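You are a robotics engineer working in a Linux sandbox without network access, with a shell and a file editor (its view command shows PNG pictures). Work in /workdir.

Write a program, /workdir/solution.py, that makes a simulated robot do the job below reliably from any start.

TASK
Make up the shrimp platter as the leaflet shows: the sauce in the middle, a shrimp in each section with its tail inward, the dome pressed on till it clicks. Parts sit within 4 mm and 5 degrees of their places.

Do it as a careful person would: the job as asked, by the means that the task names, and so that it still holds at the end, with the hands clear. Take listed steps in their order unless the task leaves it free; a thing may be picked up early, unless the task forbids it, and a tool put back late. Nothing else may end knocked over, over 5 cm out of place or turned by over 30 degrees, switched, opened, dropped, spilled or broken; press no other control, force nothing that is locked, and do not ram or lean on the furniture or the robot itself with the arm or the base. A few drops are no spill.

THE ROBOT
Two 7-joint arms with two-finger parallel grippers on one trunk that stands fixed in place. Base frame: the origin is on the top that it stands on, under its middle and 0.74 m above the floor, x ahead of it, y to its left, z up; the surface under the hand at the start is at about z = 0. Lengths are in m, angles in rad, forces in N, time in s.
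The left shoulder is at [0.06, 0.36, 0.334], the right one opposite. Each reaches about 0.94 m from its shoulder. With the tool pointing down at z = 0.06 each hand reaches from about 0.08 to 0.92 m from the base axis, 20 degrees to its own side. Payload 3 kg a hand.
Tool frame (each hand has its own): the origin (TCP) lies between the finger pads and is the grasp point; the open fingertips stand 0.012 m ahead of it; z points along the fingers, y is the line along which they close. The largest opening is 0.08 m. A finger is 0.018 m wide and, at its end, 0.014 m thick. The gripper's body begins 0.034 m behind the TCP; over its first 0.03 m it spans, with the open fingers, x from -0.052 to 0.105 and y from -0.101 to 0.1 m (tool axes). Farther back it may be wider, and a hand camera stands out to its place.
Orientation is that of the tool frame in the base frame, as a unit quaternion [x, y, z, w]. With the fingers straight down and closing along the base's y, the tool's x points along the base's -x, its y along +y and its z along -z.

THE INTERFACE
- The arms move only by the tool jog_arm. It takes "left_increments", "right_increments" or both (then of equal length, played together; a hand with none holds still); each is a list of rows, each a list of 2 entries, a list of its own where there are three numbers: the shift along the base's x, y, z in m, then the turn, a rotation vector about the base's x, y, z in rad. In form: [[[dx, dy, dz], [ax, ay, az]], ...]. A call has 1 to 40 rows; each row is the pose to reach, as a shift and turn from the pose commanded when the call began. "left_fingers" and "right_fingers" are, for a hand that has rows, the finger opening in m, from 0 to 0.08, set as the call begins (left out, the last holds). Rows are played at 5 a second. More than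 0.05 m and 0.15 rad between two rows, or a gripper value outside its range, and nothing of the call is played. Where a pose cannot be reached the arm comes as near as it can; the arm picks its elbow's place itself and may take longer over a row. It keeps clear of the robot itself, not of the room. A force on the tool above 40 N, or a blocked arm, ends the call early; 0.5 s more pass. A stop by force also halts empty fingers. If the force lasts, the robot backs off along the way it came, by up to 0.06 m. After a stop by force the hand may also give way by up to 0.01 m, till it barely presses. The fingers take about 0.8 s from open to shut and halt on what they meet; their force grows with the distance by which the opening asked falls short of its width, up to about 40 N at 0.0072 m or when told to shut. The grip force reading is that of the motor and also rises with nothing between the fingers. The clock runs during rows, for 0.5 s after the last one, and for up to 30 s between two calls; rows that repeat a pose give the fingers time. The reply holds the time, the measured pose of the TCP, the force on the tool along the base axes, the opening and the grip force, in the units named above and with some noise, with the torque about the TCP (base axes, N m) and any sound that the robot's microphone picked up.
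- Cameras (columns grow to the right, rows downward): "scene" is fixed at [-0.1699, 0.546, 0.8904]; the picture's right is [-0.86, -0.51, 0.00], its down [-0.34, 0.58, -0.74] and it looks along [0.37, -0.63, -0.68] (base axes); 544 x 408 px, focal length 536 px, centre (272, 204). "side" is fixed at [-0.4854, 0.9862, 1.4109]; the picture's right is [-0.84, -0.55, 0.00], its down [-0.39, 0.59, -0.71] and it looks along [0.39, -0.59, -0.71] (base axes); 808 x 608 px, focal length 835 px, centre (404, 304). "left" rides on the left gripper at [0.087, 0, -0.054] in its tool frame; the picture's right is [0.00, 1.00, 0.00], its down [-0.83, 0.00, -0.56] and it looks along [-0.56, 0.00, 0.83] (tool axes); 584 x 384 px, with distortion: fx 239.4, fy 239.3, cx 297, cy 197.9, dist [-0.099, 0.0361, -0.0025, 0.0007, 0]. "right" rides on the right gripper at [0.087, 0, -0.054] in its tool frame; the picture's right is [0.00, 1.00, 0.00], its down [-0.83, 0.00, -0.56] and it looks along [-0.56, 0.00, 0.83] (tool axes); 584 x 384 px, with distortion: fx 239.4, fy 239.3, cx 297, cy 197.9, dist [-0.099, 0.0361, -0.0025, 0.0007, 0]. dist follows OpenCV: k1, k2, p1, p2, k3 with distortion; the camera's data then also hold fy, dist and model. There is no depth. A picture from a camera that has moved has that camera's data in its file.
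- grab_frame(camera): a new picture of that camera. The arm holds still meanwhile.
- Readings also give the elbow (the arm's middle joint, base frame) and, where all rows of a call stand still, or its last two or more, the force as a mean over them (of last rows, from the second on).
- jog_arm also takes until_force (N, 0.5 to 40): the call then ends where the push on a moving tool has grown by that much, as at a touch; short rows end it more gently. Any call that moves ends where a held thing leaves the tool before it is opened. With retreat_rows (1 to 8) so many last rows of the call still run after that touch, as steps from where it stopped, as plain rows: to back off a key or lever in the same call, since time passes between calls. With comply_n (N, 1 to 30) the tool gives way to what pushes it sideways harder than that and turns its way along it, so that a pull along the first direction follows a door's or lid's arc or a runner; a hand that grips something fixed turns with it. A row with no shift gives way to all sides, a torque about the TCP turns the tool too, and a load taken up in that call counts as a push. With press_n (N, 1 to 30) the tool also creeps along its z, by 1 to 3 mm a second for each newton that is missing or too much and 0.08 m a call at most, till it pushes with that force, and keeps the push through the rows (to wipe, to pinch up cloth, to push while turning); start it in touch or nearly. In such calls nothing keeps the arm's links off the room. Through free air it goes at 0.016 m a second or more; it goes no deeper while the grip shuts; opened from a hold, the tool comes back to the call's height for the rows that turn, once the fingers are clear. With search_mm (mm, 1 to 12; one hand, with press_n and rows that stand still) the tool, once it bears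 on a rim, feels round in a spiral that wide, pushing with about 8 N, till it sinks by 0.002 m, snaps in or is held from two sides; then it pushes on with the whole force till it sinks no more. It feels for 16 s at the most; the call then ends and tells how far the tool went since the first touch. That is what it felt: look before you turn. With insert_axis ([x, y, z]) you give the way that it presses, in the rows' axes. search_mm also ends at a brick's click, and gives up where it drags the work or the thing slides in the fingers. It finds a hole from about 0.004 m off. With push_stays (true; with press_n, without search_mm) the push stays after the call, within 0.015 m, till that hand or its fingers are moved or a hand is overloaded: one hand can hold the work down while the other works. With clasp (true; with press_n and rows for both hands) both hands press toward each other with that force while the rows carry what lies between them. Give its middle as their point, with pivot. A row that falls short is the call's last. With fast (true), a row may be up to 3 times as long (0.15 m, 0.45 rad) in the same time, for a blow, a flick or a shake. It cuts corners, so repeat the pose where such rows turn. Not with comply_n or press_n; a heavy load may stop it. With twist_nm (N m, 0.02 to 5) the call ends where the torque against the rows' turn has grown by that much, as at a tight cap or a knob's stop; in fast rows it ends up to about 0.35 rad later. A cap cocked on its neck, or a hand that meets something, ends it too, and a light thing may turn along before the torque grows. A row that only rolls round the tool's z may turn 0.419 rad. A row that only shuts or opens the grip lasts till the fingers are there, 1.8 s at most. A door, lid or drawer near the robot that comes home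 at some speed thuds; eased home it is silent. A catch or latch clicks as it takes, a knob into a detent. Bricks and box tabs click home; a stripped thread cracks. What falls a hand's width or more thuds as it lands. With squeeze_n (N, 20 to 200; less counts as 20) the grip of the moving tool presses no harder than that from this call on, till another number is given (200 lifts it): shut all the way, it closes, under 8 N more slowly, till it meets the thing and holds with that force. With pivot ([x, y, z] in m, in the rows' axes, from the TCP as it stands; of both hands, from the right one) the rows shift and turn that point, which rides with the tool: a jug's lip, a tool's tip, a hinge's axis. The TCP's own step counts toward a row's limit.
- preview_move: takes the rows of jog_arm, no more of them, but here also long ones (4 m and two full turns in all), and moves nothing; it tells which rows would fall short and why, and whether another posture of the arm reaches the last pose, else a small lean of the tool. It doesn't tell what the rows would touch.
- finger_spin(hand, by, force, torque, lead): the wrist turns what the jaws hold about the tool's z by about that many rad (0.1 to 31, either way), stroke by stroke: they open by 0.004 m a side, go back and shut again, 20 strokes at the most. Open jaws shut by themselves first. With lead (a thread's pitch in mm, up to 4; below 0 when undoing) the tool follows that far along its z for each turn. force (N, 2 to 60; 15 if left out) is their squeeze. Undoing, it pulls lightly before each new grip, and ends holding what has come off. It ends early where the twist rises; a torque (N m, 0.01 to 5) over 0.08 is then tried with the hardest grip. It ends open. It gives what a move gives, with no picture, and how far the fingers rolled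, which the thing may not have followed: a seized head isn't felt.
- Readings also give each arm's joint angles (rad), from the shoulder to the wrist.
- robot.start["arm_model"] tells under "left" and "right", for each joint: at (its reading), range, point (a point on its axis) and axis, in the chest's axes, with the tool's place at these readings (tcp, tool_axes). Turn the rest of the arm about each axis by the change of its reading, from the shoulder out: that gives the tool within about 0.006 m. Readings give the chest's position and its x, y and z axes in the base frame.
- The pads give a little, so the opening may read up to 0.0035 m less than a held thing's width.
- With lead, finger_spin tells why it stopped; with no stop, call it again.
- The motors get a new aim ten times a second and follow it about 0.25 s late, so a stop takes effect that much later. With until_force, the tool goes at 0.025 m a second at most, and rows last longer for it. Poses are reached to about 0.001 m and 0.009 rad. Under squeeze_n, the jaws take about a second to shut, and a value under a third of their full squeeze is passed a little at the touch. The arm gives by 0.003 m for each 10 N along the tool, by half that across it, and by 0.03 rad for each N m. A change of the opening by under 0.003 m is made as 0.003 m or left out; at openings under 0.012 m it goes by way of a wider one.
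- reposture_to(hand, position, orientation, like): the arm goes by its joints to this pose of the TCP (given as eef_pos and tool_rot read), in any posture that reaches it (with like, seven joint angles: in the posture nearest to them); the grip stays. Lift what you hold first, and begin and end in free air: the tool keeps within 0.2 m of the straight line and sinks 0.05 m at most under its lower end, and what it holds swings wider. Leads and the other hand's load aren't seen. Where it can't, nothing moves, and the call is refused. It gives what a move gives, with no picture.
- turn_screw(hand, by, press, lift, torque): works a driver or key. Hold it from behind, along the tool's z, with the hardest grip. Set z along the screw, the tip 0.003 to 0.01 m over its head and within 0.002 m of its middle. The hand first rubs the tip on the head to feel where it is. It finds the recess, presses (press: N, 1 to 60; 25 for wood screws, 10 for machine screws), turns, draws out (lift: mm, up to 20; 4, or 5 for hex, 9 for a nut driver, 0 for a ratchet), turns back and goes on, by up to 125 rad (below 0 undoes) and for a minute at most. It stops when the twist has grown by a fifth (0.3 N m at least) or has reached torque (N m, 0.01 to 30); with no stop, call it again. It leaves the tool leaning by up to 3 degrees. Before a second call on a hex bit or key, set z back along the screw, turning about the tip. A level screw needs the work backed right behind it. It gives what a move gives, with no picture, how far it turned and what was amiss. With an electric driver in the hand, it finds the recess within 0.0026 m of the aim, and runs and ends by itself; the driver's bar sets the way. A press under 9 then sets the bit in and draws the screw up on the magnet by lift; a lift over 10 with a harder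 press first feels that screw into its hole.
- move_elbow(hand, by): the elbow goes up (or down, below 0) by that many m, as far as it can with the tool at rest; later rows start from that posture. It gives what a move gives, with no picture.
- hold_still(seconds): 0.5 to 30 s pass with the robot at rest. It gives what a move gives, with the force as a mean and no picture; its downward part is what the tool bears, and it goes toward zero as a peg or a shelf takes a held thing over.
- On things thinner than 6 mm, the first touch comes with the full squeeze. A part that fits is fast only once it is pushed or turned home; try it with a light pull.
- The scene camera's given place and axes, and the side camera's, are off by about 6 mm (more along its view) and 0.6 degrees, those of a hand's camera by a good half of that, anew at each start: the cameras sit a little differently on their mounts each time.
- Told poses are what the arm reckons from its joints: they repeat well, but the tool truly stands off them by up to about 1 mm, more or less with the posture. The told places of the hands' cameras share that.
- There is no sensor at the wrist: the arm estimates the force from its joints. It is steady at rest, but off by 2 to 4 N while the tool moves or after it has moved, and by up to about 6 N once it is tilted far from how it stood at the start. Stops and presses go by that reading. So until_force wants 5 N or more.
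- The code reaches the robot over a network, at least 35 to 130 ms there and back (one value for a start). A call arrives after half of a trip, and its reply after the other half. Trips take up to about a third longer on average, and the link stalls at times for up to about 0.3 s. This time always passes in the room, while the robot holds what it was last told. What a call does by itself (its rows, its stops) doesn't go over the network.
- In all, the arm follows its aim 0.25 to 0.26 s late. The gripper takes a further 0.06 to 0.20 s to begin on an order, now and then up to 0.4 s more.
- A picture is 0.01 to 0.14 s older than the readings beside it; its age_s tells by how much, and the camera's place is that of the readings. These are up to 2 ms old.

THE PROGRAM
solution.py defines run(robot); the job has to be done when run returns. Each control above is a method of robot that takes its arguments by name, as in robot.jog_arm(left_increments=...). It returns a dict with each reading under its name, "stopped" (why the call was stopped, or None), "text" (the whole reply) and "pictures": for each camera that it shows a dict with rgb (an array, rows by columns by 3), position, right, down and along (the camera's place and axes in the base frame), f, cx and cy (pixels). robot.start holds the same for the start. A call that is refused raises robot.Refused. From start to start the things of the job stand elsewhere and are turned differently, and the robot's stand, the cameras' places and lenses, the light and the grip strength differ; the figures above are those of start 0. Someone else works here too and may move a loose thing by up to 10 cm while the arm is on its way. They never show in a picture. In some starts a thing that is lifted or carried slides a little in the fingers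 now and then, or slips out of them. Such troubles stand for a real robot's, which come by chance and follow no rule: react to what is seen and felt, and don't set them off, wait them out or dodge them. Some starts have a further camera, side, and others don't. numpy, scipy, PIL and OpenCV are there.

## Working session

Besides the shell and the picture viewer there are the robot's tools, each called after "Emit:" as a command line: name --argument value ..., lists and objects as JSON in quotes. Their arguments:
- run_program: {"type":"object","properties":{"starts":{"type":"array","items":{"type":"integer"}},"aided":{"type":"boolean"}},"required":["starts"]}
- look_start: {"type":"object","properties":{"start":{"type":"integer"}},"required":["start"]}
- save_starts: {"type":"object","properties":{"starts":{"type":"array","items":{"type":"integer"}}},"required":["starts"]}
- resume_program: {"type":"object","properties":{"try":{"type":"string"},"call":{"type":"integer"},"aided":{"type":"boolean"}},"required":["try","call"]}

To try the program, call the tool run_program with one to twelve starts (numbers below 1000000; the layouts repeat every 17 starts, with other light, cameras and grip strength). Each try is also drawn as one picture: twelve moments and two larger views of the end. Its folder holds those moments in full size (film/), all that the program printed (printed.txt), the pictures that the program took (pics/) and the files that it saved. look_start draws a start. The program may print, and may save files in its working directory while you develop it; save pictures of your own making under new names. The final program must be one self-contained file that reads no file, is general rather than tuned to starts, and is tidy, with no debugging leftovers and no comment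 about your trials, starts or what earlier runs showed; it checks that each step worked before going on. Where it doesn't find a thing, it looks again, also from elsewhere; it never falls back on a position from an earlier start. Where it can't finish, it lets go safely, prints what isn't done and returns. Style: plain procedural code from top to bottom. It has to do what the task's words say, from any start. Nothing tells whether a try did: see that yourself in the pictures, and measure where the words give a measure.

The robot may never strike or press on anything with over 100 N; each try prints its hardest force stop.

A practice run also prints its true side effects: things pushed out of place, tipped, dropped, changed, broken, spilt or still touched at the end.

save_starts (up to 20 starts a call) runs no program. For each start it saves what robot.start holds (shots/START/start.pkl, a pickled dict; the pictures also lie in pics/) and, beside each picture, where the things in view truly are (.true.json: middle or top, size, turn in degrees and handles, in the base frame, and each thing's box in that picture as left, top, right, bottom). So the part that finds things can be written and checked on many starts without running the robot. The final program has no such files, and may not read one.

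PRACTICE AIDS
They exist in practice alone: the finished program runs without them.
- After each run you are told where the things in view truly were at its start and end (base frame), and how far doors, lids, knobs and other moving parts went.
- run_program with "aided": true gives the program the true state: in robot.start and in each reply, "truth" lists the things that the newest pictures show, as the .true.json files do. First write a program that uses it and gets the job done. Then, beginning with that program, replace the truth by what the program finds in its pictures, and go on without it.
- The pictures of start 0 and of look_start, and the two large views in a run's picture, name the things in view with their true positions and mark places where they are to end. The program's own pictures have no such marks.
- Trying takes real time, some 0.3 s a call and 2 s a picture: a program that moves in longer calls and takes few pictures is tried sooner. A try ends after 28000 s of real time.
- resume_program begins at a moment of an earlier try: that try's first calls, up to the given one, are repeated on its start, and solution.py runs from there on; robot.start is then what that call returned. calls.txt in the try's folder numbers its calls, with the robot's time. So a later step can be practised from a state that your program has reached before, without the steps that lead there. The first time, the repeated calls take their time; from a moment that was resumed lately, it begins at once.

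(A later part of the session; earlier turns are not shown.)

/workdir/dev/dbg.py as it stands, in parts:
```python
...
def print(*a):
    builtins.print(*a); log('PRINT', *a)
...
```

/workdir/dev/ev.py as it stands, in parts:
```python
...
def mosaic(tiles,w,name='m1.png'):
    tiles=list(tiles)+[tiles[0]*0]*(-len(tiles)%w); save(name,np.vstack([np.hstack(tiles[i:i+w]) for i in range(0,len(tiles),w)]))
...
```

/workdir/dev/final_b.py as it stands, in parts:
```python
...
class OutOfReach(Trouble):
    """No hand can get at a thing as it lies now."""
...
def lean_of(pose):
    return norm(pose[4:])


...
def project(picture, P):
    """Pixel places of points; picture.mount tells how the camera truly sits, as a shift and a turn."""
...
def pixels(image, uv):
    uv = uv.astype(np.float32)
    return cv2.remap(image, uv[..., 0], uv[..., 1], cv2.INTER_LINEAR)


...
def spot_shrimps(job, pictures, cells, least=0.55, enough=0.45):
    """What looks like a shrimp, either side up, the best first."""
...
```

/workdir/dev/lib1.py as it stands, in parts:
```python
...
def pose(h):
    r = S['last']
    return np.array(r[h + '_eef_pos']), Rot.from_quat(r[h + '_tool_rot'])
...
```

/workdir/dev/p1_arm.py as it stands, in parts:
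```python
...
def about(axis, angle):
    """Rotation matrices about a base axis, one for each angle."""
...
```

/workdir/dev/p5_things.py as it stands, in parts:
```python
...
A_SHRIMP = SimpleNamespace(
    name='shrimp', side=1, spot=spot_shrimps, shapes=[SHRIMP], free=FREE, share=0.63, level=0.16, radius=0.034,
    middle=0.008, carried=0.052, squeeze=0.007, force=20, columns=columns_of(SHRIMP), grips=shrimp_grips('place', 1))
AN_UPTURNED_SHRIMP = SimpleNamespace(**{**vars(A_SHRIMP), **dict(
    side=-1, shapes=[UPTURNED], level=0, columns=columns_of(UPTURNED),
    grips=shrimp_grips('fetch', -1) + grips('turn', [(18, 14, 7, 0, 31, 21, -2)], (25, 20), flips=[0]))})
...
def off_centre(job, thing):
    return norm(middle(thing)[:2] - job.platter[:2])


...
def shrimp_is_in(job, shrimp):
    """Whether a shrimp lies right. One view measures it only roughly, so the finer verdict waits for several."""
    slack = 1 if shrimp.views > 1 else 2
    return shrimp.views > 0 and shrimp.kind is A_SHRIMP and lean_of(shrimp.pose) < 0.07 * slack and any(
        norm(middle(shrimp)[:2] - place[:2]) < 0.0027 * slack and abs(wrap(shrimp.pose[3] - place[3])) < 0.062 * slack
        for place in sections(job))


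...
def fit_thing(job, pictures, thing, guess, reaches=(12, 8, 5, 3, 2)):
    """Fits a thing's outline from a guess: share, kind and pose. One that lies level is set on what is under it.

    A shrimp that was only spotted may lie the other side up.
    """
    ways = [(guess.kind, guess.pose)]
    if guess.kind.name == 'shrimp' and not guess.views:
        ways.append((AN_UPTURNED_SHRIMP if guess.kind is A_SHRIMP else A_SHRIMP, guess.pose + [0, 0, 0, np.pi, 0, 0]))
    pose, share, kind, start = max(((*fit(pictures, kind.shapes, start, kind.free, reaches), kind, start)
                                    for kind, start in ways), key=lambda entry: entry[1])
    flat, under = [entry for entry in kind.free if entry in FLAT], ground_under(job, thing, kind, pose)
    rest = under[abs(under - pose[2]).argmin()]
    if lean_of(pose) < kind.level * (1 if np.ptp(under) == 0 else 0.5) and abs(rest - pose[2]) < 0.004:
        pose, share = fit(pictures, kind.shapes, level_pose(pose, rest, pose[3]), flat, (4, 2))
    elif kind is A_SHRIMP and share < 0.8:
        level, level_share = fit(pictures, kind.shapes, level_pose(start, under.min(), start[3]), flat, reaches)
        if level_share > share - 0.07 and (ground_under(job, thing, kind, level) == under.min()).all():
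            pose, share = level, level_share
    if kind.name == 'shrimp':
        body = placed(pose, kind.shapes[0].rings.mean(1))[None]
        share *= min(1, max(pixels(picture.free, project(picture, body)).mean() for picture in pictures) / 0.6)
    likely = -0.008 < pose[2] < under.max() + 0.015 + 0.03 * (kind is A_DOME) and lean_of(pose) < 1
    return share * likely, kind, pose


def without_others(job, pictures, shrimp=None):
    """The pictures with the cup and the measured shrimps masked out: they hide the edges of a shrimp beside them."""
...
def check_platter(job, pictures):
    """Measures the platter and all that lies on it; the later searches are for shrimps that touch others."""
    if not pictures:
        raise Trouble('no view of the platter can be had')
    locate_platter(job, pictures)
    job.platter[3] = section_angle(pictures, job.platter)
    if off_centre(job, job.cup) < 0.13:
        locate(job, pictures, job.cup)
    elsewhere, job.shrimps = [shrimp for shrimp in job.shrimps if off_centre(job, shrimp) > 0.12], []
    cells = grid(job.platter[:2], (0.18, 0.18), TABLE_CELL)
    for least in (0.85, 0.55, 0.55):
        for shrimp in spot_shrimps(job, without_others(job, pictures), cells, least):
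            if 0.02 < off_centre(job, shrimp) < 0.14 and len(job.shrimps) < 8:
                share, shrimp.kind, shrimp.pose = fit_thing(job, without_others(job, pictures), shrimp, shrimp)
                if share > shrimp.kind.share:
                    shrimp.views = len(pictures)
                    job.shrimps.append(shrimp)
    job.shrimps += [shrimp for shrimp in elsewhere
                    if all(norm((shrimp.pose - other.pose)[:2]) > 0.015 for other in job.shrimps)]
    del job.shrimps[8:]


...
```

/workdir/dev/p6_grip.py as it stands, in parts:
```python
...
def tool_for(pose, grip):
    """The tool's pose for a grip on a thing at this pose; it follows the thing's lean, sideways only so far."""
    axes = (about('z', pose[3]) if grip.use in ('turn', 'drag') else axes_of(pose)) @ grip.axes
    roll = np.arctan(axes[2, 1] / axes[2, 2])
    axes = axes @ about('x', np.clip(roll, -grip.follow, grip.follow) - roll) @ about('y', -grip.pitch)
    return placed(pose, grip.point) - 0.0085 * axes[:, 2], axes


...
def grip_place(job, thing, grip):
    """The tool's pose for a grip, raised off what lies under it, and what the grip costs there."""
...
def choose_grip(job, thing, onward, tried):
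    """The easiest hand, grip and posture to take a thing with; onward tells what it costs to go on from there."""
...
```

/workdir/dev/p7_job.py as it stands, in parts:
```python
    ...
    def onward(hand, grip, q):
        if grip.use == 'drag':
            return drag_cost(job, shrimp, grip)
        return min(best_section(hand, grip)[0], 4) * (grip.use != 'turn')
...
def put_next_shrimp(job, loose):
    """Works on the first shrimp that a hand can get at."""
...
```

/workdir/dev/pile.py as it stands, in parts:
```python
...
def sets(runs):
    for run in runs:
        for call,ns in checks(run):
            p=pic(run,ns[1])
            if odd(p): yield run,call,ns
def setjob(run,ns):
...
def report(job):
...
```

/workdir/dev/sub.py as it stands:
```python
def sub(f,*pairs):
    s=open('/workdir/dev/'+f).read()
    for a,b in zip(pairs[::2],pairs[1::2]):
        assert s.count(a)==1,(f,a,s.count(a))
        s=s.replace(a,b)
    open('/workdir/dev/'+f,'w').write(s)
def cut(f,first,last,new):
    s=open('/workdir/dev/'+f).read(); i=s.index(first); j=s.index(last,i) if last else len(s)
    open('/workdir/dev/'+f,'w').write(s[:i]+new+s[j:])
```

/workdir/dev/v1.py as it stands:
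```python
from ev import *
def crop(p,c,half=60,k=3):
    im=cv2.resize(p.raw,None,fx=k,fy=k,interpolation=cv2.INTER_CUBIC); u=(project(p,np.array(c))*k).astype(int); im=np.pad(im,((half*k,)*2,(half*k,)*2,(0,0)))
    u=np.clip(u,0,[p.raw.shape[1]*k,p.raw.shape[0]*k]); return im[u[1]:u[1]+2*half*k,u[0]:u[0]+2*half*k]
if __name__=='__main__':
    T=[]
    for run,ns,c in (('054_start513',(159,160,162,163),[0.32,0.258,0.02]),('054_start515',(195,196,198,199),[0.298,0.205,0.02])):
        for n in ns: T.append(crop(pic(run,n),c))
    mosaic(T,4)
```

```bash
cd /workdir/dev; cat pile.py; echo ------; cat ev.py | head -60; echo -----; cat dbg.py | head -120; cat lg
```

```text
from v2 import *
def sets(runs):
    for run in runs:
        for call,ns in checks(run):
            p=pic(run,ns[1])
            if odd(p): yield run,call,ns
def setjob(run,ns):
    job=newjob(); P=[load(job,run,'p%03d'%n) for n in ns]
    for p in P: p.mount=job.mount[p.hand]
    T={}
    for p in P:
        for o in p.truth: T[(o['name'],tuple(o['centre']))]=o
    job.T=list(T.values()); g=lambda n:[o for o in job.T if n in o['name']]
    job.platter=calibrate(job,P,level_pose(g('blue shrimp')[0]['centre']))
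    job.cup=SimpleNamespace(kind=A_CUP,pose=level_pose(g('cocktail')[0]['centre'],0.007)); job.dome=SimpleNamespace(kind=A_DOME,pose=level_pose((0.3,2)))
    job.shrimps=[]; job.clutter=np.zeros(TABLE.shape[:2],bool); job.held=None; job.tried=[]; job.random=np.random.default_rng(0)
    job.true=[o for o in g('cooked') if norm((o['centre']-job.platter[:3])[:2])<0.14]
    return job,P
def report(job):
    out=[]; used=set()
    for o in job.true:
        if not job.shrimps: out.append('MISS'); continue
        s=min(job.shrimps,key=lambda s:norm(middle(s)-o['centre'])); e=norm(middle(s)-o['centre'])*1000
        y=wrap(np.degrees(s.pose[3])-o['yaw'],360) if s.kind is A_SHRIMP else 0
        flipped=(o['tilt']>90)!=(s.kind is not A_SHRIMP)
        if e>14: out.append('MISS(z%d t%d)'%(o['centre'][2]*1000,o['tilt'])); continue
        used.add(id(s))
        if e>4 or abs(y)>8 or flipped: out.append('BAD(%.0f/%.0f%s z%d t%d)'%(e,y,' flip'*flipped,o['centre'][2]*1000,o['tilt']))
    out+=['FALSE' for s in job.shrimps if id(s) not in used]
    return out
if __name__=='__main__':
    for run,call,ns in sets(sys.argv[1:]):
        if run[-3:] in ('514','516') and call>800: continue
        job,P=setjob(run,ns); t=time.time(); check_platter(job,P)
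        print(run,call,len(job.true),'t %.1f'%(time.time()-t),*report(job),flush=True)
------
import pickle,glob,os,time,sys
exec(''.join(open('/workdir/dev/'+f).read() for f in ('p0_head.py','p1_arm.py','p2_move.py','p3_see.py','p4_find.py','p5_things.py','p6_grip.py','p7_job.py')))
np.set_printoptions(precision=1,suppress=True,linewidth=200)
RUNS=['010_start1','010_start7','010_start16','010_start9','010_start12','010_start6','014_start114','014_start107','014_start2','014_start109']
def newjob(): return SimpleNamespace(mount={h:np.zeros(6) for h in SIDE},wood={},leaflet=None)
def load(job,run,name):
    r=pickle.load(open(f'/workdir/runs/{run}/{name}.pkl','rb')); h=list(r['pictures'])[0]; job.now=r['now']
    if r['pictures'][h]['rgb'].ndim<3: r['pictures'][h]['rgb']=cv2.imdecode(r['pictures'][h]['rgb'],1)
    if 'state' in r: job.__dict__.update(r['state'])
    p=read_picture(job,h,r['pictures'][h]); p.truth=r.get('truth',[]); p.raw=r['pictures'][h]['rgb']; p.name=name; p.hand=h; p.tool=tool_pose(job,h); p.job=job; return p
def pic(run,n): return load(newjob(),run,'p%03d'%n)
def names(run,pre): return sorted(os.path.basename(f)[:-4] for f in glob.glob(f'/workdir/runs/{run}/{pre}.pkl'))
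def setup(run):
    job=newjob(); S=[load(job,run,n) for n in 'sl1 sl0 sl2 sr1 sr0 sr2'.split()]
    T=pickle.load(open(f'/workdir/runs/{run}/truth.pkl','rb')); job.g=lambda n:[o for o in T if n in o['name']]
    job.leaflet,job.platter,m=pickle.load(open(f'/workdir/dev/cache_{run}.pkl','rb'))
    for h in SIDE: job.mount[h][:]=m[h]
    return job,S
def save(name,img): cv2.imwrite('/workdir/dev/'+name,np.ascontiguousarray(img[...,::-1]) if img.ndim==3 else img)
def mosaic(tiles,w,name='m1.png'):
    tiles=list(tiles)+[tiles[0]*0]*(-len(tiles)%w); save(name,np.vstack([np.hstack(tiles[i:i+w]) for i in range(0,len(tiles),w)]))
def true_pose(p,name='cooked',near=None):
    near=p.tool[0] if near is None else near
    o=min([o for o in p.truth if name in o['name']],key=lambda o:norm(np.subtract(o['centre'],near)[:2]))
    return level_pose(o['centre'],o['centre'][2]-o['size'][2]/2,np.radians(o['yaw']))
def overlay(p,shapes,pose,k=3,half=70,reach=3,edges=False):
    im=cv2.resize(p.raw,None,fx=k,fy=k,interpolation=cv2.INTER_CUBIC)
    for sh in shapes:
        pts,uv,n=outline(p,sh,pose)
        for u in uv: cv2.circle(im,tuple(((u+.5)*k).astype(int).tolist()),1,(0,255,0),-1)
        if edges:
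            e=find_edges(p,sh,pose,reach)
            for u in e[1][e[3]]: cv2.circle(im,tuple(((u+.5)*k).astype(int).tolist()),1,(255,255,0),-1)
    if half is None: return im
    c=(project(p,pose[:3]+0.01*UP)*k).astype(int); im=np.pad(im,((half*k,)*2,(half*k,)*2,(0,0)))
    return im[c[1]:c[1]+2*half*k,c[0]:c[0]+2*half*k]
def gaps(hand,q,oq):
    P=ball_places(hand, q); out=[]
    for nm,B in (('mast',STAND_BALLS[5:21]),('brk',STAND_BALLS[:5]),('arm',arm_balls(OTHER[hand],oq))):
        G=cdist(P,B[:,:3])-B[:,3]-BALLS[:,3,None]; G[LINK_OF_BALL<2]=9; i,j=np.unravel_index(G.argmin(),G.shape)
        out.append('%s %.0f (L%d b%d %s)'%(nm,G.min()*1000,LINK_OF_BALL[i],i,(P[i]*100).round().astype(int)))
    return ' '.join(out)
def gaps(hand,q,oq):
    P=ball_places(hand,q); out=[]
    b=np.hypot(P[:,0]-.06,abs(P[:,1])-.36)-.1; f=np.where(P[:,2]>.145,np.hypot(np.maximum(b,0),P[:,2]-.145),b)-BALLS[:,3]
    O=arm_balls(OTHER[hand],oq)-[0,0,0,.03]
    for nm,G in [(nm,(cdist(P,B[:,:3])-B[:,3]-BALLS[:,3,None]).min(1)) for nm,B in (('mast',STAND_BALLS[5:21]),('brk',STAND_BALLS[:5]),('col',STAND_BALLS[21:]),('sh',O[:3]),('arm',O[3:]))]+[('foot',f)]:
        a,h=G[(LINK_OF_BALL>=2)&(LINK_OF_BALL<6)].min()*1000,G[LINK_OF_BALL==6].min()*1000
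        out.append('%s %s/%s'%(nm,'%.0f'%a if a<70 else '-','%.0f'%h if h<70 else '-') if min(a,h)<70 else '')
    return ' '.join(out)
-----


# ======== development logging only
import pickle, time, traceback, builtins
ROUNDS = 9
LOG = open('log.txt', 'w'); NPIC = [0]; JOB = [None]; NCALL = [0]
np.set_printoptions(precision=1, suppress=True, linewidth=200)
def log(*a):
    builtins.print('[%d]' % NCALL[0], *a, file=LOG, flush=True)
def print(*a):
    builtins.print(*a); log('PRINT', *a)
def true_of(job, thing):
    T = [o for o in job.truth if {'shrimp': 'cooked', 'sauce cup': 'cocktail', 'dome': 'dome'}[thing.kind.name] in o['name']]
    if not T: return ''
    o = min(T, key=lambda o: norm(o['centre'] - middle(thing)))
    return 'err %s yaw %.1f tilt %d' % ((middle(thing) - o['centre']) * 1000, wrap(np.degrees(thing.pose[3]) - o['yaw'], 360) if thing.kind is A_SHRIMP else 0, o['tilt'])
def show(pose): return '(%.4f %.4f %.4f y%.1f l%.1f)' % (*pose[:3], np.degrees(wrap(pose[3])), np.degrees(lean_of(pose)))
_command = command
def command(job, control, **a):
    JOB[0] = job; NCALL[0] += 1
    try: r = _command(job, control, **a)
    except job.robot.Refused as e:
        NCALL[0] -= 1; log('  REFUSED', control, str(e)[:110], np.array(a.get('like', []))); raise
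    if 'like' in a and abs(joints(job, a['hand']) - a['like']).max() > 0.1: log('  DEVIATES', np.array(a['like']), joints(job, a['hand']))
    snd = r.get('heard', ''); st = r['stopped'] or ''
    if (st and 'as much as was asked' not in st) or snd or (st and a.get('until_force') != 5): log('  STOP', control, st[:80], repr(snd), {k: v for k, v in a.items() if 'increments' not in k and k not in ('position', 'orientation', 'like')})
    if 'press_n' in a: log(' press z', [round(r[h + '_eef_pos'][2] * 1000, 1) for h in SIDE], [r[h + '_force'] for h in SIDE])
    return r
_read = read_picture
def read_picture(job, hand, shot):
    p = _read(job, hand, shot); p.n = NPIC[0]; NPIC[0] += 1; return p
def take_picture(job, hand):
    command(job, 'hold_still', seconds=0.5); NCALL[0] += 1
    r = job.robot.grab_frame(camera=hand); job.truth = r.get('truth', [])
    r['now'] = {k: v for k, v in job.now.items() if k not in ('pictures', 'truth', 'arm_model')}
    shot = r['pictures'][hand]; raw = shot['rgb']; shot['rgb'] = cv2.imencode('.png', raw)[1]
    r['state'] = {k: getattr(job, k, None) for k in ('mount', 'wood', 'platter', 'leaflet', 'board')}; r['held'] = job.held and (job.held.inside, job.held.thing.kind.name, job.held.thing.kind is AN_UPTURNED_SHRIMP)
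    pickle.dump(r, open('p%03d.pkl' % NPIC[0], 'wb')); shot['rgb'] = raw
    return read_picture(job, hand, shot)
_fit = fit; LAST = [0]
def fit(pictures, shapes, pose, free, reaches=(8, 5, 3, 2)):
    r = _fit(pictures, shapes, pose, free, reaches); LAST[:] = r[1], r[0]; return r
_ft = fit_thing; BEST = [0]
def fit_thing(*a):
    r = _ft(*a); BEST[0] = max(BEST[0], r[0]); return r
_locate = locate
def locate(job, pictures, thing):
    b = thing.pose; BEST[0] = 0
    try: _locate(job, pictures, thing)
    finally:
        rel = ''
        if off_centre(job, thing) < 0.13:
            s = min(sections(job), key=lambda s: norm(s[:2] - thing.pose[:2])) if thing.kind is A_SHRIMP else job.platter
            rel = 'REL %s %.1f' % ((middle(thing) - s[:3])[:2] @ about('z', s[3])[:2, :2] * 1000, np.degrees(wrap(thing.pose[3] - s[3])) * (thing.kind is A_SHRIMP))
        log(' locate', thing.kind.name + 'UP' * (thing.kind is AN_UPTURNED_SHRIMP), 'pic', [p.n for p in pictures], show(thing.pose), 'moved %.1f share %.2f' % (norm(b[:3] - thing.pose[:3]) * 1000, BEST[0]), true_of(job, thing) if len(pictures) == 1 else '', rel)
_lp = locate_platter
def locate_platter(job, pictures):
    b = job.platter
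    try: _lp(job, pictures)
    finally: log(' platter pic', [p.n for p in pictures], show(job.platter), (job.platter - b)[:2] * 1000, 'share %.2f' % LAST[0])
_fh = follow_hold
def follow_hold(job, picture=None):
    _fh(job); b = job.held.thing.pose; t = job.held.thing
    if picture is not None:
        m = middle(t); pre = true_of(job, t); _fh(job, picture); R = tool_pose(job, job.held.hand)[1]
        seen = SimpleNamespace(kind=t.kind, pose=t.pose); d = shift_of(t.kind, seen.pose, b)
        log(' in hand pic', picture.n, t.kind.name, 'shift %.1f' % (d * 1000), 'APPLIED' * int(d > 0.0025), 'lean %.1f share %.2f' % (np.degrees(lean_of(seen.pose)), LAST[0]), 'gap %.1f' % (job.now[job.held.hand + '_finger_gap'] * 1000), '| before', pre, '| seen', true_of(job, seen))
_cg = choose_grip
def choose_grip(job, thing, onward, tried):
    t = time.process_time(); hand, g, q = _cg(job, thing, onward, tried); p, R, c = grip_place(job, thing, g)
    log('choose', thing.kind.name, show(thing.pose), hand, g.use + (' %.0f,%.0f' % tuple(1000 * (about('z', thing.pose[3]) @ g.way)[:2]) if g.use == 'drag' else ''), g.point * 1000, 'op %.0f dir %.0f pitch %.0f follow %.2f cost %.1f rise %.1f t %.1f' % (g.opening * 1000, np.degrees(np.arctan2(g.axes[1, 1], g.axes[0, 1])), np.degrees(g.pitch), g.follow, c, 1000 * (p - tool_for(thing.pose, g)[0])[2], time.process_time() - t), q)
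    return hand, g, q
_fd = feel_down
def feel_down(job, hand, p, R):
    s = _fd(job, hand, p, R); log(' feel %.1f' % (s * 1000), (tool_pose(job, hand)[0] - p) @ R * 1000, 'z %.1f' % (tool_pose(job, hand)[0][2] * 1000), 'F', np.array(job.now[hand + '_force'])); return s
_sl = slide
def slide(job, hand, p, R, *a, **k):
    s = _sl(job, hand, p, R, *a, **k)
    if s > 0.005 and not job.now['stopped']: log('  SHORT %.1f' % (s * 1000), [l[:200] for l in job.now['text'].split('\n') if ': [' not in l and len(l) > 40])
    return s
_sf = set_fingers
def set_fingers(job, hand, o, **k):
    g = _sf(job, hand, o, **k); log(' fingers %.1f -> %.1f  %.0f N' % (o * 1000, g * 1000, job.now[hand + '_gripper_force'])); return g
_lw = level_way
def level_way(job, *a):
    r = _lw(job, *a)
    if job.held and (r[0] > 1): log('  way cost %.1f' % r[0], len(r[1] or []))
    return r
_ir = in_reach
def in_reach(job, hand, p, R):
    NCALL[0] += 1; ok = _ir(job, hand, p, R)
    if not ok: log(' NOT IN REACH', job.robot.preview_move(**rows_to(job, hand, p, R, 0.01))['text'][:300]); NCALL[0] += 1
    return ok
_sv = find_the_rest
def find_the_rest(job, pictures):
    log('survey'); _sv(job, pictures)
    log(' found', len(job.shrimps), 'upturned', sum(s.kind is not A_SHRIMP for s in job.shrimps), 'platter', show(job.platter), 'board', job.board.middle * 1000, job.board.half * 2000, 'mount', job.mount['left'] * 1000, job.mount['right'] * 1000)
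_nudge = nudge
def nudge(job, hand, up):
    r = _nudge(job, hand, up)
    if up < 0 or up > 0.0006: log(' nudge %.1f z %.1f F' % (up * 1000, r[hand + '_eef_pos'][2] * 1000), r[hand + '_force'], r.get('heard', ''))
    return r
_ps = put_shrimp
def put_shrimp(job, shrimp):
    try: return _ps(job, shrimp)
    except OutOfReach: log(' OUT OF REACH', show(shrimp.pose)); raise
_cp = check_platter
def check_platter(job, pictures):
    _cp(job, pictures); out = []
    for t in job.shrimps:
        if t.views > 1 and t.kind is A_SHRIMP and off_centre(job, t) < 0.13:
            s = min(sections(job), key=lambda s: norm(s[:2] - t.pose[:2]))
            out.append('%.1f/%.1f%s' % (norm((middle(t) - s[:3])[:2]) * 1000, np.degrees(wrap(t.pose[3] - s[3])), '' if shrimp_is_in(job, t) else '!'))
    log(' CHECK', *out)
def verdict(job):
    T = job.truth; P = [o for o in T if 'blue shrimp' in o['name']]
    if not P: return
    c = np.array(P[0]['centre']); out = []
    for o in T:
        d = np.array(o['centre']) - c
#!/bin/bash
# lg run from to [grep-pattern]
awk -F'[][]' -v a=$2 -v b=$3 '($2>=a && $2<=b)' /workdir/runs/$1/log.txt | grep -- "${4:-.}" | grep -v "fingers 80" | sed 's/ locate shrimp pic/ LS/; s/platter pic/PP/; s/ l0\.0)/)/; s/ tilt 0//g; s/choose shrimp/CH/; s/ *\[-3.5  7.   7. \]//; s/follow 0.26 //; s/ t [0-9.]* \[/ [/; s/in hand pic/IH/; s/; the commanded pose.*//; s/(the readings are.*//; s/REFUSED reposture_to/REF/; s/; nothing moved//; s/; looking again//; s/  */ /g; s/\(\.[0-9][0-9][0-9]\)[0-9]/\1/g' | cut -c1-${W:-170}
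```

```bash
cd /workdir/dev; cat p3_see.py | sed -n 60,192p; sed -n '/^def spot_shrimps/,/^def /p' p4_find.py
```

```text
        pink=red - 1.5 * green + 0.5 * blue, free=np.zeros(rgb.shape[:2], np.float32))
    picture.free[3:-3, 3:-3] = 1
    half = job.now[hand + '_finger_gap'] / 2
    parts = [[[x, s * (half + y), z] for x in (-0.013, 0.013)
              for y, z in ((-0.004, 0.015), (0.017, 0.015), (-0.004, -0.034), (0.04, -0.034))] for s in (-1, 1)]
    parts += [[[x, y, z] for x in (-0.02, 0.03) for y in (edge, edge + 0.04) for z in (-0.032, -0.06)]
              for edge in (-0.08, -0.04, 0, 0.04)]
    for part in parts:
        corners = project(picture, p + np.array(part) @ R.T)
        cv2.fillConvexPoly(picture.free, cv2.convexHull(corners.round().astype(np.int32)), 0)
    return picture


def take_picture(job, hand):
    command(job, 'hold_still', seconds=0.5)
    return read_picture(job, hand, job.robot.grab_frame(camera=hand)['pictures'][hand])


def look_from(job, hand, camera, yaw, pitch):
    """A list with a picture from this place of the camera; it is empty if the arm can't get there."""
    R = pointing_down(yaw, pitch)
    cost, q = easiest_posture(job, hand, camera - R @ CAMERA_ON_TOOL, R)
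    if cost > 6:
        return []
    travel(job, hand, q)
    if job.now[hand + '_finger_gap'] < 0.07:
        set_fingers(job, hand, 0.08)
    return [take_picture(job, hand)]


def project(picture, P):
    """Pixel places of points; picture.mount tells how the camera truly sits, as a shift and a turn."""
    local = (P - picture.position) @ picture.axes - picture.mount[:3]
    local = local @ Rotation.from_rotvec(picture.mount[3:]).as_matrix()
    xy = local[..., :2] / np.maximum(local[..., 2:], 0.01)
    x, y = xy[..., 0], xy[..., 1]
    k1, k2, p1, p2, k3 = picture.dist
    r2 = np.minimum(x * x + y * y, 4)
    gain = 1 + r2 * (k1 + r2 * (k2 + r2 * k3))
    bent = np.stack([x * gain + 2 * p1 * x * y + p2 * (r2 + 2 * x * x),
                     y * gain + 2 * p2 * x * y + p1 * (r2 + 2 * y * y)], -1)
    return np.clip(picture.centre + picture.focal * bent, -3000, 3000)


def pixels(image, uv):
    uv = uv.astype(np.float32)
    return cv2.remap(image, uv[..., 0], uv[..., 1], cv2.INTER_LINEAR)


def outline(picture, shape, pose):
    """Points of a shape that lie on its outline in the picture, with their pixel places and outward normals."""
    count = shape.rings.shape[1]
    points = shape.rings.reshape(-1, 3)
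    uv = project(picture, placed(pose, points))
    hulls = [first + cv2.convexHull(uv[first:first + 2 * count].astype(np.float32), returnPoints=False)[:, 0]
             for first in range(0, len(points) - count, count)]
    found = []
    for hull in hulls:
        after = np.roll(hull, -1)
        sides = uv[after] - uv[hull]
        length = norm(sides, axis=1) + 1e-9
        along = np.r_[0, np.cumsum(length)]
        marks = np.arange(1e-6, along[-1], 2.0)
        k = np.searchsorted(along, marks) - 1
        part = ((marks - along[k]) / length[k])[:, None]
        found.append(np.c_[points[hull[k]] * (1 - part) + points[after[k]] * part,
                           uv[hull[k]] + sides[k] * part, sides[k, ::-1] * [1, -1] / length[k, None]])
    found = np.concatenate(found)
    found = found[pixels(picture.free, found[None, :, 3:5])[0] > 0.99]
    for hull in hulls:
        normals = (np.roll(uv[hull], -1, 0) - uv[hull])[:, ::-1] * [1, -1]
        found = found[((found[:, 3:5] + 0.3 * found[:, 5:]) @ normals.T > (uv[hull] * normals).sum(1)).any(1)]
    found = found[::1 + len(found) // 300]
    return found[:, :3], found[:, 3:5], found[:, 5:]


def find_edges(picture, shape, pose, reach):
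    """For each point of the outline: the edge within reach pixels across it, and whether that edge is clear."""
    points, uv, normals = outline(picture, shape, pose)
    if not len(points):
        return points, uv, normals, np.zeros(0, bool)
    across = np.arange(-reach - 4, reach + 4.01, 0.25)
    lines = uv[:, None] + across[:, None] * normals[:, None]
    tone = pixels(getattr(picture, shape.tone), lines)
    if shape.tone == 'pink':
        tone = np.minimum(tone, np.percentile(tone[:, :8], 60))
    step = ndimage.correlate1d(tone, np.r_[np.ones(10), 0, -np.ones(10)] / 10, axis=1)[:, 12:-12]
    rough = across[12:-12][(step * np.exp(-0.2 * (across[12:-12] / reach) ** 2)).argmax(1)]
    colour = pixels(picture.rgb, lines)
    if shape.tone == 'pink':
        colour -= 0.8 * colour.mean(2, keepdims=True)
    slope = norm(colour[:, 4:] - colour[:, :-4], axis=2) * np.exp(-0.5 * ((across[2:-2] - rough[:, None]) / 1.7) ** 2)
    fine = across[2:-2][slope.argmax(1)]
    return points, uv + fine[:, None] * normals, normals, step.max(1) > shape.step


def misses(picture, pose, edges):
    points, uv, normals, clear = edges
    return ((project(picture, placed(pose, points)) - uv) * normals).sum(1)[clear]


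def softened(errors, scale):
    """Errors that count less and less as they grow beyond a scale."""
    return np.sign(errors) * scale * np.sqrt(np.log1p((errors / scale) ** 2))


def fit(pictures, shapes, pose, free, reaches=(8, 5, 3, 2)):
    """Moves the free entries of a pose till the outline lies on the edges; also returns the share of it that does.

    Blur and shadows make a shrimp look thicker or thinner all round; that swell is found along with its pose.
    """
    pose, swell = np.array(pose, float), 0.0
    pairs = [(picture, shape) for picture in pictures for shape in shapes]
    unit = np.array([0.001, 0.001, 0.001, 0.04, 0.04, 0.04])[free]
    stiffness = np.r_[np.full(len(free), 0.2), 1 if shapes[0].tone == 'pink' else 100]
    for reach in reaches:
        edges = [find_edges(picture, shape, pose, reach) for picture, shape in pairs]
        if sum(edge[3].sum() for edge in edges) < 20:
            return pose, 0.0

        def errors(change):
            trial = pose.copy()
            trial[free] += change[:-1] * unit
            off = np.concatenate([misses(pair[0], trial, edge) for pair, edge in zip(pairs, edges)]) + change[-1]
            return np.r_[softened(off, 0.25 * reach), stiffness * change]
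        change = least_squares(errors, np.zeros(len(free) + 1), max_nfev=12).x
        pose[free] += change[:-1] * unit
        swell = change[-1]
    edges = [find_edges(picture, shape, pose, 4) for picture, shape in pairs]
    near = sum((abs(misses(pair[0], pose, edge) + swell) < 1.1).sum() for pair, edge in zip(pairs, edges))
    return pose, near / max(sum(len(edge[0]) for edge in edges), 40)


def spot_shrimps(job, pictures, cells, least=0.55, enough=0.45):
    """What looks like a shrimp, either side up, the best first."""
    pink, seen = plan_view(pictures, 'pink', cells, 0.012)
    pink = np.clip(cv2.GaussianBlur(pink, (0, 0), 0.8), -0.1, 0.2)
    ways = [(kind, yaw) for kind in (A_SHRIMP, AN_UPTURNED_SHRIMP) for yaw in np.radians(np.arange(0, 360, 10))]
    score, way = np.zeros(pink.shape), np.zeros(pink.shape, int)
    for k, (kind, yaw) in enumerate(ways):
        mask = plan_mask(kind.shapes[0], yaw)
        around = (ndimage.distance_transform_edt(~mask) < 5) & ~ndimage.binary_dilation(mask)
        alike = match(pink, seen, ndimage.binary_erosion(mask), around, 0.03, enough)
        way[alike > score] = k
        score = np.maximum(score, alike)
    score *= on_table(job, cells)
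    found = []
    while score.max() > least:
        peak = np.unravel_index(score.argmax(), score.shape)
        kind, yaw = ways[way[peak]]
        found.append(SimpleNamespace(kind=kind, pose=level_pose(cells[peak], 0.005, yaw), score=score[peak], views=0))
        score[norm(cells - cells[peak], axis=2) < 0.028] = 0
    return found
```

```bash
cd /workdir/dev; cat v2.py | head -40; cat sub.py; time python pile.py 054_start513 054_start514 054_start515 054_start516
```

```text
from v1 import *
import re
def checks(run):
    out=[]
    for l in open(f'/workdir/runs/{run}/log.txt'):
        m=re.match(r'\[(\d+)\]\s+platter pic \[([\d, ]+)\]',l)
        if m and m.group(2).count(',')>1: out.append((int(m.group(1)),[int(x) for x in m.group(2).split(',')]))
    return out
def odd(p):
    T=p.truth; P=[o for o in T if 'blue shrimp' in o['name']][0]; c=np.array(P['centre']); out=[]
    for o in T:
        if 'cooked' in o['name']:
            d=np.array(o['centre'])-c
            if norm(d[:2])>0.16: continue
            a=np.radians(P['yaw'])+np.round((np.arctan2(d[1],d[0])-np.radians(P['yaw']))/(np.pi/4))*np.pi/4
            e=(d@about('z',a)-[0.0867,0.002,0.003])*1000
            if norm(e)>5 or abs(wrap(o['yaw']-np.degrees(a),360))>6: out.append((norm(e),o))
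    return [o for e,o in sorted(out,key=lambda e:-e[0])]
if __name__=='__main__':
    T=[]
    for run in ('054_start513','054_start514','054_start515','054_start516'):
        last=None
        for call,ns in checks(run):
            p=pic(run,ns[1]); o=odd(p)
            if not o: continue
            key=np.array(o[0]['centre'])
            if last is not None and norm(key-last)<0.003: continue
            last=key; im=crop(p,key,45,3).copy(); cv2.putText(im,'%s %d z%d t%d'%(run[-3:],call,key[2]*1000,o[0]['tilt']),(3,18),0,0.6,(255,255,0),2); T.append(im); print(run,call,ns,key*1000,o[0]['yaw'],o[0]['tilt'])
    mosaic(T,5)
def sub(f,*pairs):
    s=open('/workdir/dev/'+f).read()
    for a,b in zip(pairs[::2],pairs[1::2]):
        assert s.count(a)==1,(f,a,s.count(a))
        s=s.replace(a,b)
    open('/workdir/dev/'+f,'w').write(s)
def cut(f,first,last,new):
    s=open('/workdir/dev/'+f).read(); i=s.index(first); j=s.index(last,i) if last else len(s)
    open('/workdir/dev/'+f,'w').write(s[:i]+new+s[j:])
054_start513 345 6 t 5.3
054_start513 689 8 t 6.5
054_start513 774 8 t 7.8 MISS(z15 t0) MISS(z23 t17)
054_start513 824 8 t 7.5 MISS(z15 t0) MISS(z23 t17)
054_start513 874 8 t 7.5 MISS(z15 t0) MISS(z23 t17)
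054_start513 923 8 t 7.6 MISS(z15 t0) MISS(z23 t17)
054_start513 973 8 t 7.8 MISS(z15 t0) MISS(z23 t17)
054_start514 331 6 t 5.7
054_start514 529 8 t 7.0
054_start514 614 8 t 6.7
054_start515 336 6 t 5.7
054_start515 565 8 t 7.5 MISS(z24 t12)
054_start515 611 8 t 7.2 BAD(4/-11 z24 t12)
054_start515 728 8 t 6.3 BAD(9/-19 z26 t15)
054_start515 776 8 t 7.0 MISS(z26 t15)
054_start515 839 8 t 7.1 MISS(z26 t15)
054_start515 887 8 t 6.8 MISS(z26 t15)
054_start515 949 8 t 6.4 BAD(9/-20 z26 t15)
054_start515 1011 8 t 6.7 MISS(z26 t15)
054_start515 1062 8 t 6.0 BAD(9/-22 z26 t15)
054_start515 1110 8 t 6.3 MISS(z26 t15)
054_start516 345 6 t 4.9
054_start516 421 6 t 4.9
054_start516 574 8 t 6.0
054_start516 728 7 t 5.3
real	2m53.089s
user	3m1.193s
sys	0m0.108s
```

```bash
cd /workdir/dev; mkdir -p /workdir/dev_bak_c; cp p?_*.py dbg.py /workdir/dev_bak_c/; cat > fix10.py <<'E'
from sub import *
sub('p5_things.py',
'''    A shrimp that was only spotted may lie the other side up.
''','''    A shrimp that was only spotted may lie the other side up, or on top of another.
''',
'''        ways.append((AN_UPTURNED_SHRIMP if guess.kind is A_SHRIMP else A_SHRIMP, guess.pose + [0, 0, 0, np.pi, 0, 0]))
''','''        ways.append((AN_UPTURNED_SHRIMP if guess.kind is A_SHRIMP else A_SHRIMP, guess.pose + [0, 0, 0, np.pi, 0, 0]))
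        ways += [(guess.kind, guess.pose + [0, 0, 0.011, 0, 0, 0])] * int(off_centre(job, guess) < 0.14)
''',
'''        share *= min(1, max(pixels(picture.free, project(picture, body)).mean() for picture in pictures) / 0.6)
''','''        shown = max(pixels(picture.free, project(picture, body)).mean() for picture in pictures)
        share *= min(1, shown / 0.4)
''')
cut('p5_things.py','    for least in (0.85, 0.55, 0.55):','    job.shrimps += [shrimp for shrimp in elsewhere','''    for least, enough in ((0.85, 0.63), (0.55, 0.63), (0.55, 0.47), (0.55, 0.47)):
        for shrimp in spot_shrimps(job, without_others(job, pictures), cells, least):
            if 0.02 < off_centre(job, shrimp) < 0.14 and len(job.shrimps) < 8:
                shrimp.score, shrimp.kind, shrimp.pose = fit_thing(job, without_others(job, pictures), shrimp, shrimp)
                if shrimp.score > enough:
                    shrimp.views = len(pictures)
                    job.shrimps.append(shrimp)
    for shrimp in [shrimp for shrimp in job.shrimps if shrimp.score < 0.75]:
        shrimp.score, shrimp.kind, shrimp.pose = fit_thing(job, without_others(job, pictures, shrimp), shrimp, shrimp)
    job.shrimps = [shrimp for shrimp in job.shrimps if shrimp.score > shrimp.kind.share]
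''')
E
python fix10.py; sed -i "s/^        if run\[-3:\] in ('514','516') and call>800: continue/        if (run[-3:] in ('514','516') and call>800) or (run[-3:]=='513' and call>830) or (run[-3:]=='515' and call>950): continue/; s/\*report(job),flush/*report(job),[round(s.score,2) for s in job.shrimps if s.score<0.8],flush/" pile.py
(python pile.py 054_start513 054_start514 054_start516 > a.txt 2>&1 &  python pile.py 054_start515 > b.txt 2>&1; wait); cat a.txt b.txt
```

```text
054_start513 345 6 t 7.3 []
054_start513 689 8 t 8.7 [np.float64(0.76)]
054_start513 774 8 t 11.6 MISS(z15 t0) []
054_start513 824 8 t 11.5 [np.float64(0.7)]
054_start514 331 6 t 7.1 []
054_start514 529 8 t 8.9 [np.float64(0.75)]
054_start514 614 8 t 8.9 [np.float64(0.77)]
054_start516 345 6 t 7.8 []
054_start516 421 6 t 7.6 []
054_start516 574 8 t 8.7 []
054_start516 728 7 t 7.9 []
054_start515 336 6 t 7.2 [np.float64(0.76)]
054_start515 565 8 t 10.0 MISS(z24 t12) [np.float64(0.8), np.float64(0.8)]
054_start515 611 8 t 9.7 [np.float64(0.75)]
054_start515 728 8 t 9.5 BAD(7/-9 z26 t15) [np.float64(0.79), np.float64(0.74), np.float64(0.74)]
054_start515 776 8 t 9.3 BAD(7/-9 z26 t15) [np.float64(0.75), np.float64(0.71)]
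054_start515 839 8 t 9.6 BAD(7/-7 z26 t15) [np.float64(0.79), np.float64(0.77), np.float64(0.72)]
054_start515 887 8 t 9.6 BAD(7/-6 z26 t15) [np.float64(0.77), np.float64(0.74)]
054_start515 949 8 t 9.9 BAD(7/-10 z26 t15) [np.float64(0.76), np.float64(0.73)]
```

```bash
cd /workdir/dev; cat > pile2.py <<'E'
from pile import *
import ev
G=ev.__dict__
class Got(Exception): pass
def take(job,thing,onward):
    t=time.time()
    hand,g,q=choose_grip(job,thing,onward,job.tried); p,R,c=grip_place(job,thing,g)
    print('   shrimp z%.0f lean %.0f'%(thing.pose[2]*1000,np.degrees(lean_of(thing.pose))),hand,g.use,g.point*1000,'op %.0f pitch %.0f cost %.1f onward %.1f rise %.1f t %.1f'%(g.opening*1000,np.degrees(g.pitch),c,onward(hand,g,q),1000*(p-tool_for(thing.pose,g)[0])[2],time.time()-t), (about('z',thing.pose[3])@g.way)*1000 if g.use=='drag' else '')
    raise OutOfReach('x')
G['take']=take
want=dict((r,[int(c) for c in cs.split(',')]) for r,cs in (a.split('@') for a in sys.argv[1:]))
tiles=[]
for run,call,ns in sets(list(want)):
    if call not in want[run]: continue
    job,P=setjob(run,ns); check_platter(job,P); print(run,call,*report(job))
    loose=[s for s in job.shrimps if not shrimp_is_in(job,s)]
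    try: put_next_shrimp(job,loose)
    except Trouble as e: pass
    c=loose[0].pose[:3]; im=crop(P[1],c,50,3).copy(); tiles.append(im)
mosaic(tiles,4,'m%s.png'%(1+('513' in sys.argv[1])))
E
(python pile2.py 054_start513@689,774,824 054_start514@529,614 > a.txt 2>&1 &  python pile2.py 054_start515@565,611,728 054_start516@574,728 > b.txt 2>&1; wait); cat a.txt b.txt; python -c "
import cv2,numpy as np
a=cv2.imread('m2.png');b=cv2.imread('m1.png');cv2.imwrite('m3.png',np.vstack([a,b]))"
```

```text
054_start513 689
   shrimp z7 lean 0 right place [-3.5  7.   7. ] op 27 pitch 0 cost 2.1 onward 1.7 rise 0.5 t 0.3 
054_start513 774 MISS(z15 t0)
   shrimp z13 lean 16 right place [-3.5  7.   7. ] op 30 pitch -8 cost 2.1 onward 0.3 rise 0.7 t 0.4 
054_start513 824
   shrimp z14 lean 17 right place [-3.5  7.   7. ] op 27 pitch 0 cost 1.6 onward 1.7 rise 0.1 t 0.4 
054_start514 529
   shrimp z12 lean 15 right place [-3.5  7.   7. ] op 27 pitch 0 cost 3.5 onward 0.3 rise 1.2 t 0.4 
054_start514 614
   shrimp z7 lean 0 right drag [-1.5 10.  12. ] op 12 pitch 0 cost 9.0 onward 3.2 rise 0.0 t 0.5 [ 12.4 -10.1   0. ]
   shrimp z14 lean 17 right drag [-1.5 10.  12. ] op 12 pitch 0 cost 9.0 onward 4.2 rise 0.0 t 0.5 [14.5  6.7  0. ]
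054_start515 565 MISS(z24 t12)
Traceback (most recent call last):
  File "/workdir/dev/pile2.py", line 19, in <module>
    c=loose[0].pose[:3]; im=crop(P[1],c,50,3).copy(); tiles.append(im)
      ~~~~~^^^
IndexError: list index out of rangeTraceback (most recent call last):
  File "<string>", line 3, in <module>
    a=cv2.imread('m2.png');b=cv2.imread('m1.png');cv2.imwrite('m3.png',np.vstack([a,b]))
                                                                       ~~~~~~~~~^^^^^^^
    return _nx.concatenate(arrs, 0, dtype=dtype, casting=casting)
           ~~~~~~~~~~~~~~~^^^^^^^^^^^^^^^^^^^^^^^^^^^^^^^^^^^^^^^
ValueError: all the input array dimensions except for the concatenation axis must match exactly, but along dimension 1, the array at index 0 has size 1200 and the array at index 1 has size 1780
```

View /workdir/dev/m3.png

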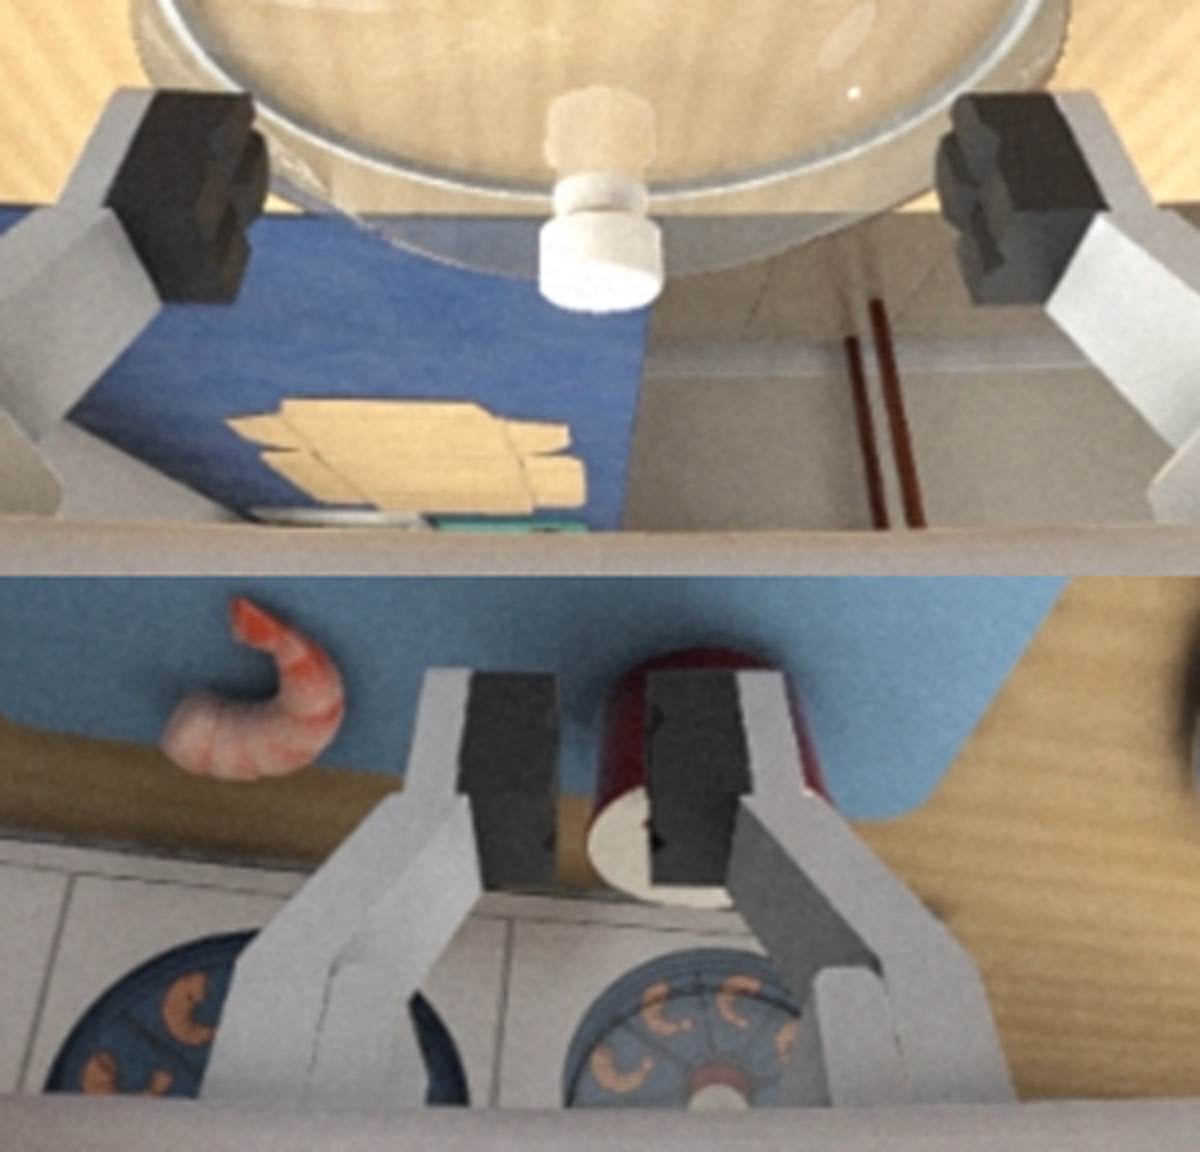

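```bash
cd /workdir/dev; sed -i 's/c=loose\[0\].pose\[:3\]; im/c=np.array(odd(P[1])[0]["centre"]); im/' pile2.py; (python pile2.py 054_start513@689,774,824 054_start514@529,614 > a.txt 2>&1 &  python pile2.py 054_start515@565,611,728 054_start516@574,728 > b.txt 2>&1; wait); cat b.txt; python -c "
import cv2,numpy as np
a=cv2.imread('m2.png');b=cv2.imread('m1.png');cv2.imwrite('m3.png',np.vstack([a,b]))"
```

```text
054_start515 565 MISS(z24 t12)
054_start515 611
   shrimp z18 lean 16 right place [-3.5  7.   7. ] op 30 pitch 0 cost 0.0 onward 0.3 rise 0.0 t 0.4 
054_start515 728 BAD(7/-9 z26 t15)
   shrimp z12 lean 28 right drag [ 18. -11.  15.] op 14 pitch 0 cost 11.4 onward 4.6 rise 0.0 t 0.3 [-14.7  -6.3   0. ]
054_start516 574
   shrimp z8 lean 6 right drag [ 6.   9.  13.5] op 13 pitch 0 cost 19.8 onward 3.5 rise 3.3 t 0.3 [  5.6 -15.    0. ]
   shrimp z14 lean 8 right drag [ 6.   9.  13.5] op 13 pitch 0 cost 9.5 onward 3.1 rise 0.0 t 0.5 [ 6.7 14.5  0. ]
054_start516 728
   shrimp z7 lean 0 right drag [-1.5 10.  12. ] op 12 pitch 0 cost 9.5 onward 2.5 rise 0.4 t 0.3 [ 10.5 -12.1   0. ]
   shrimp z10 lean 18 right drag [16.5 -2.  14.5] op 14 pitch 0 cost 9.6 onward 2.3 rise 0.0 t 0.3 [11.1 11.5  0. ]
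```

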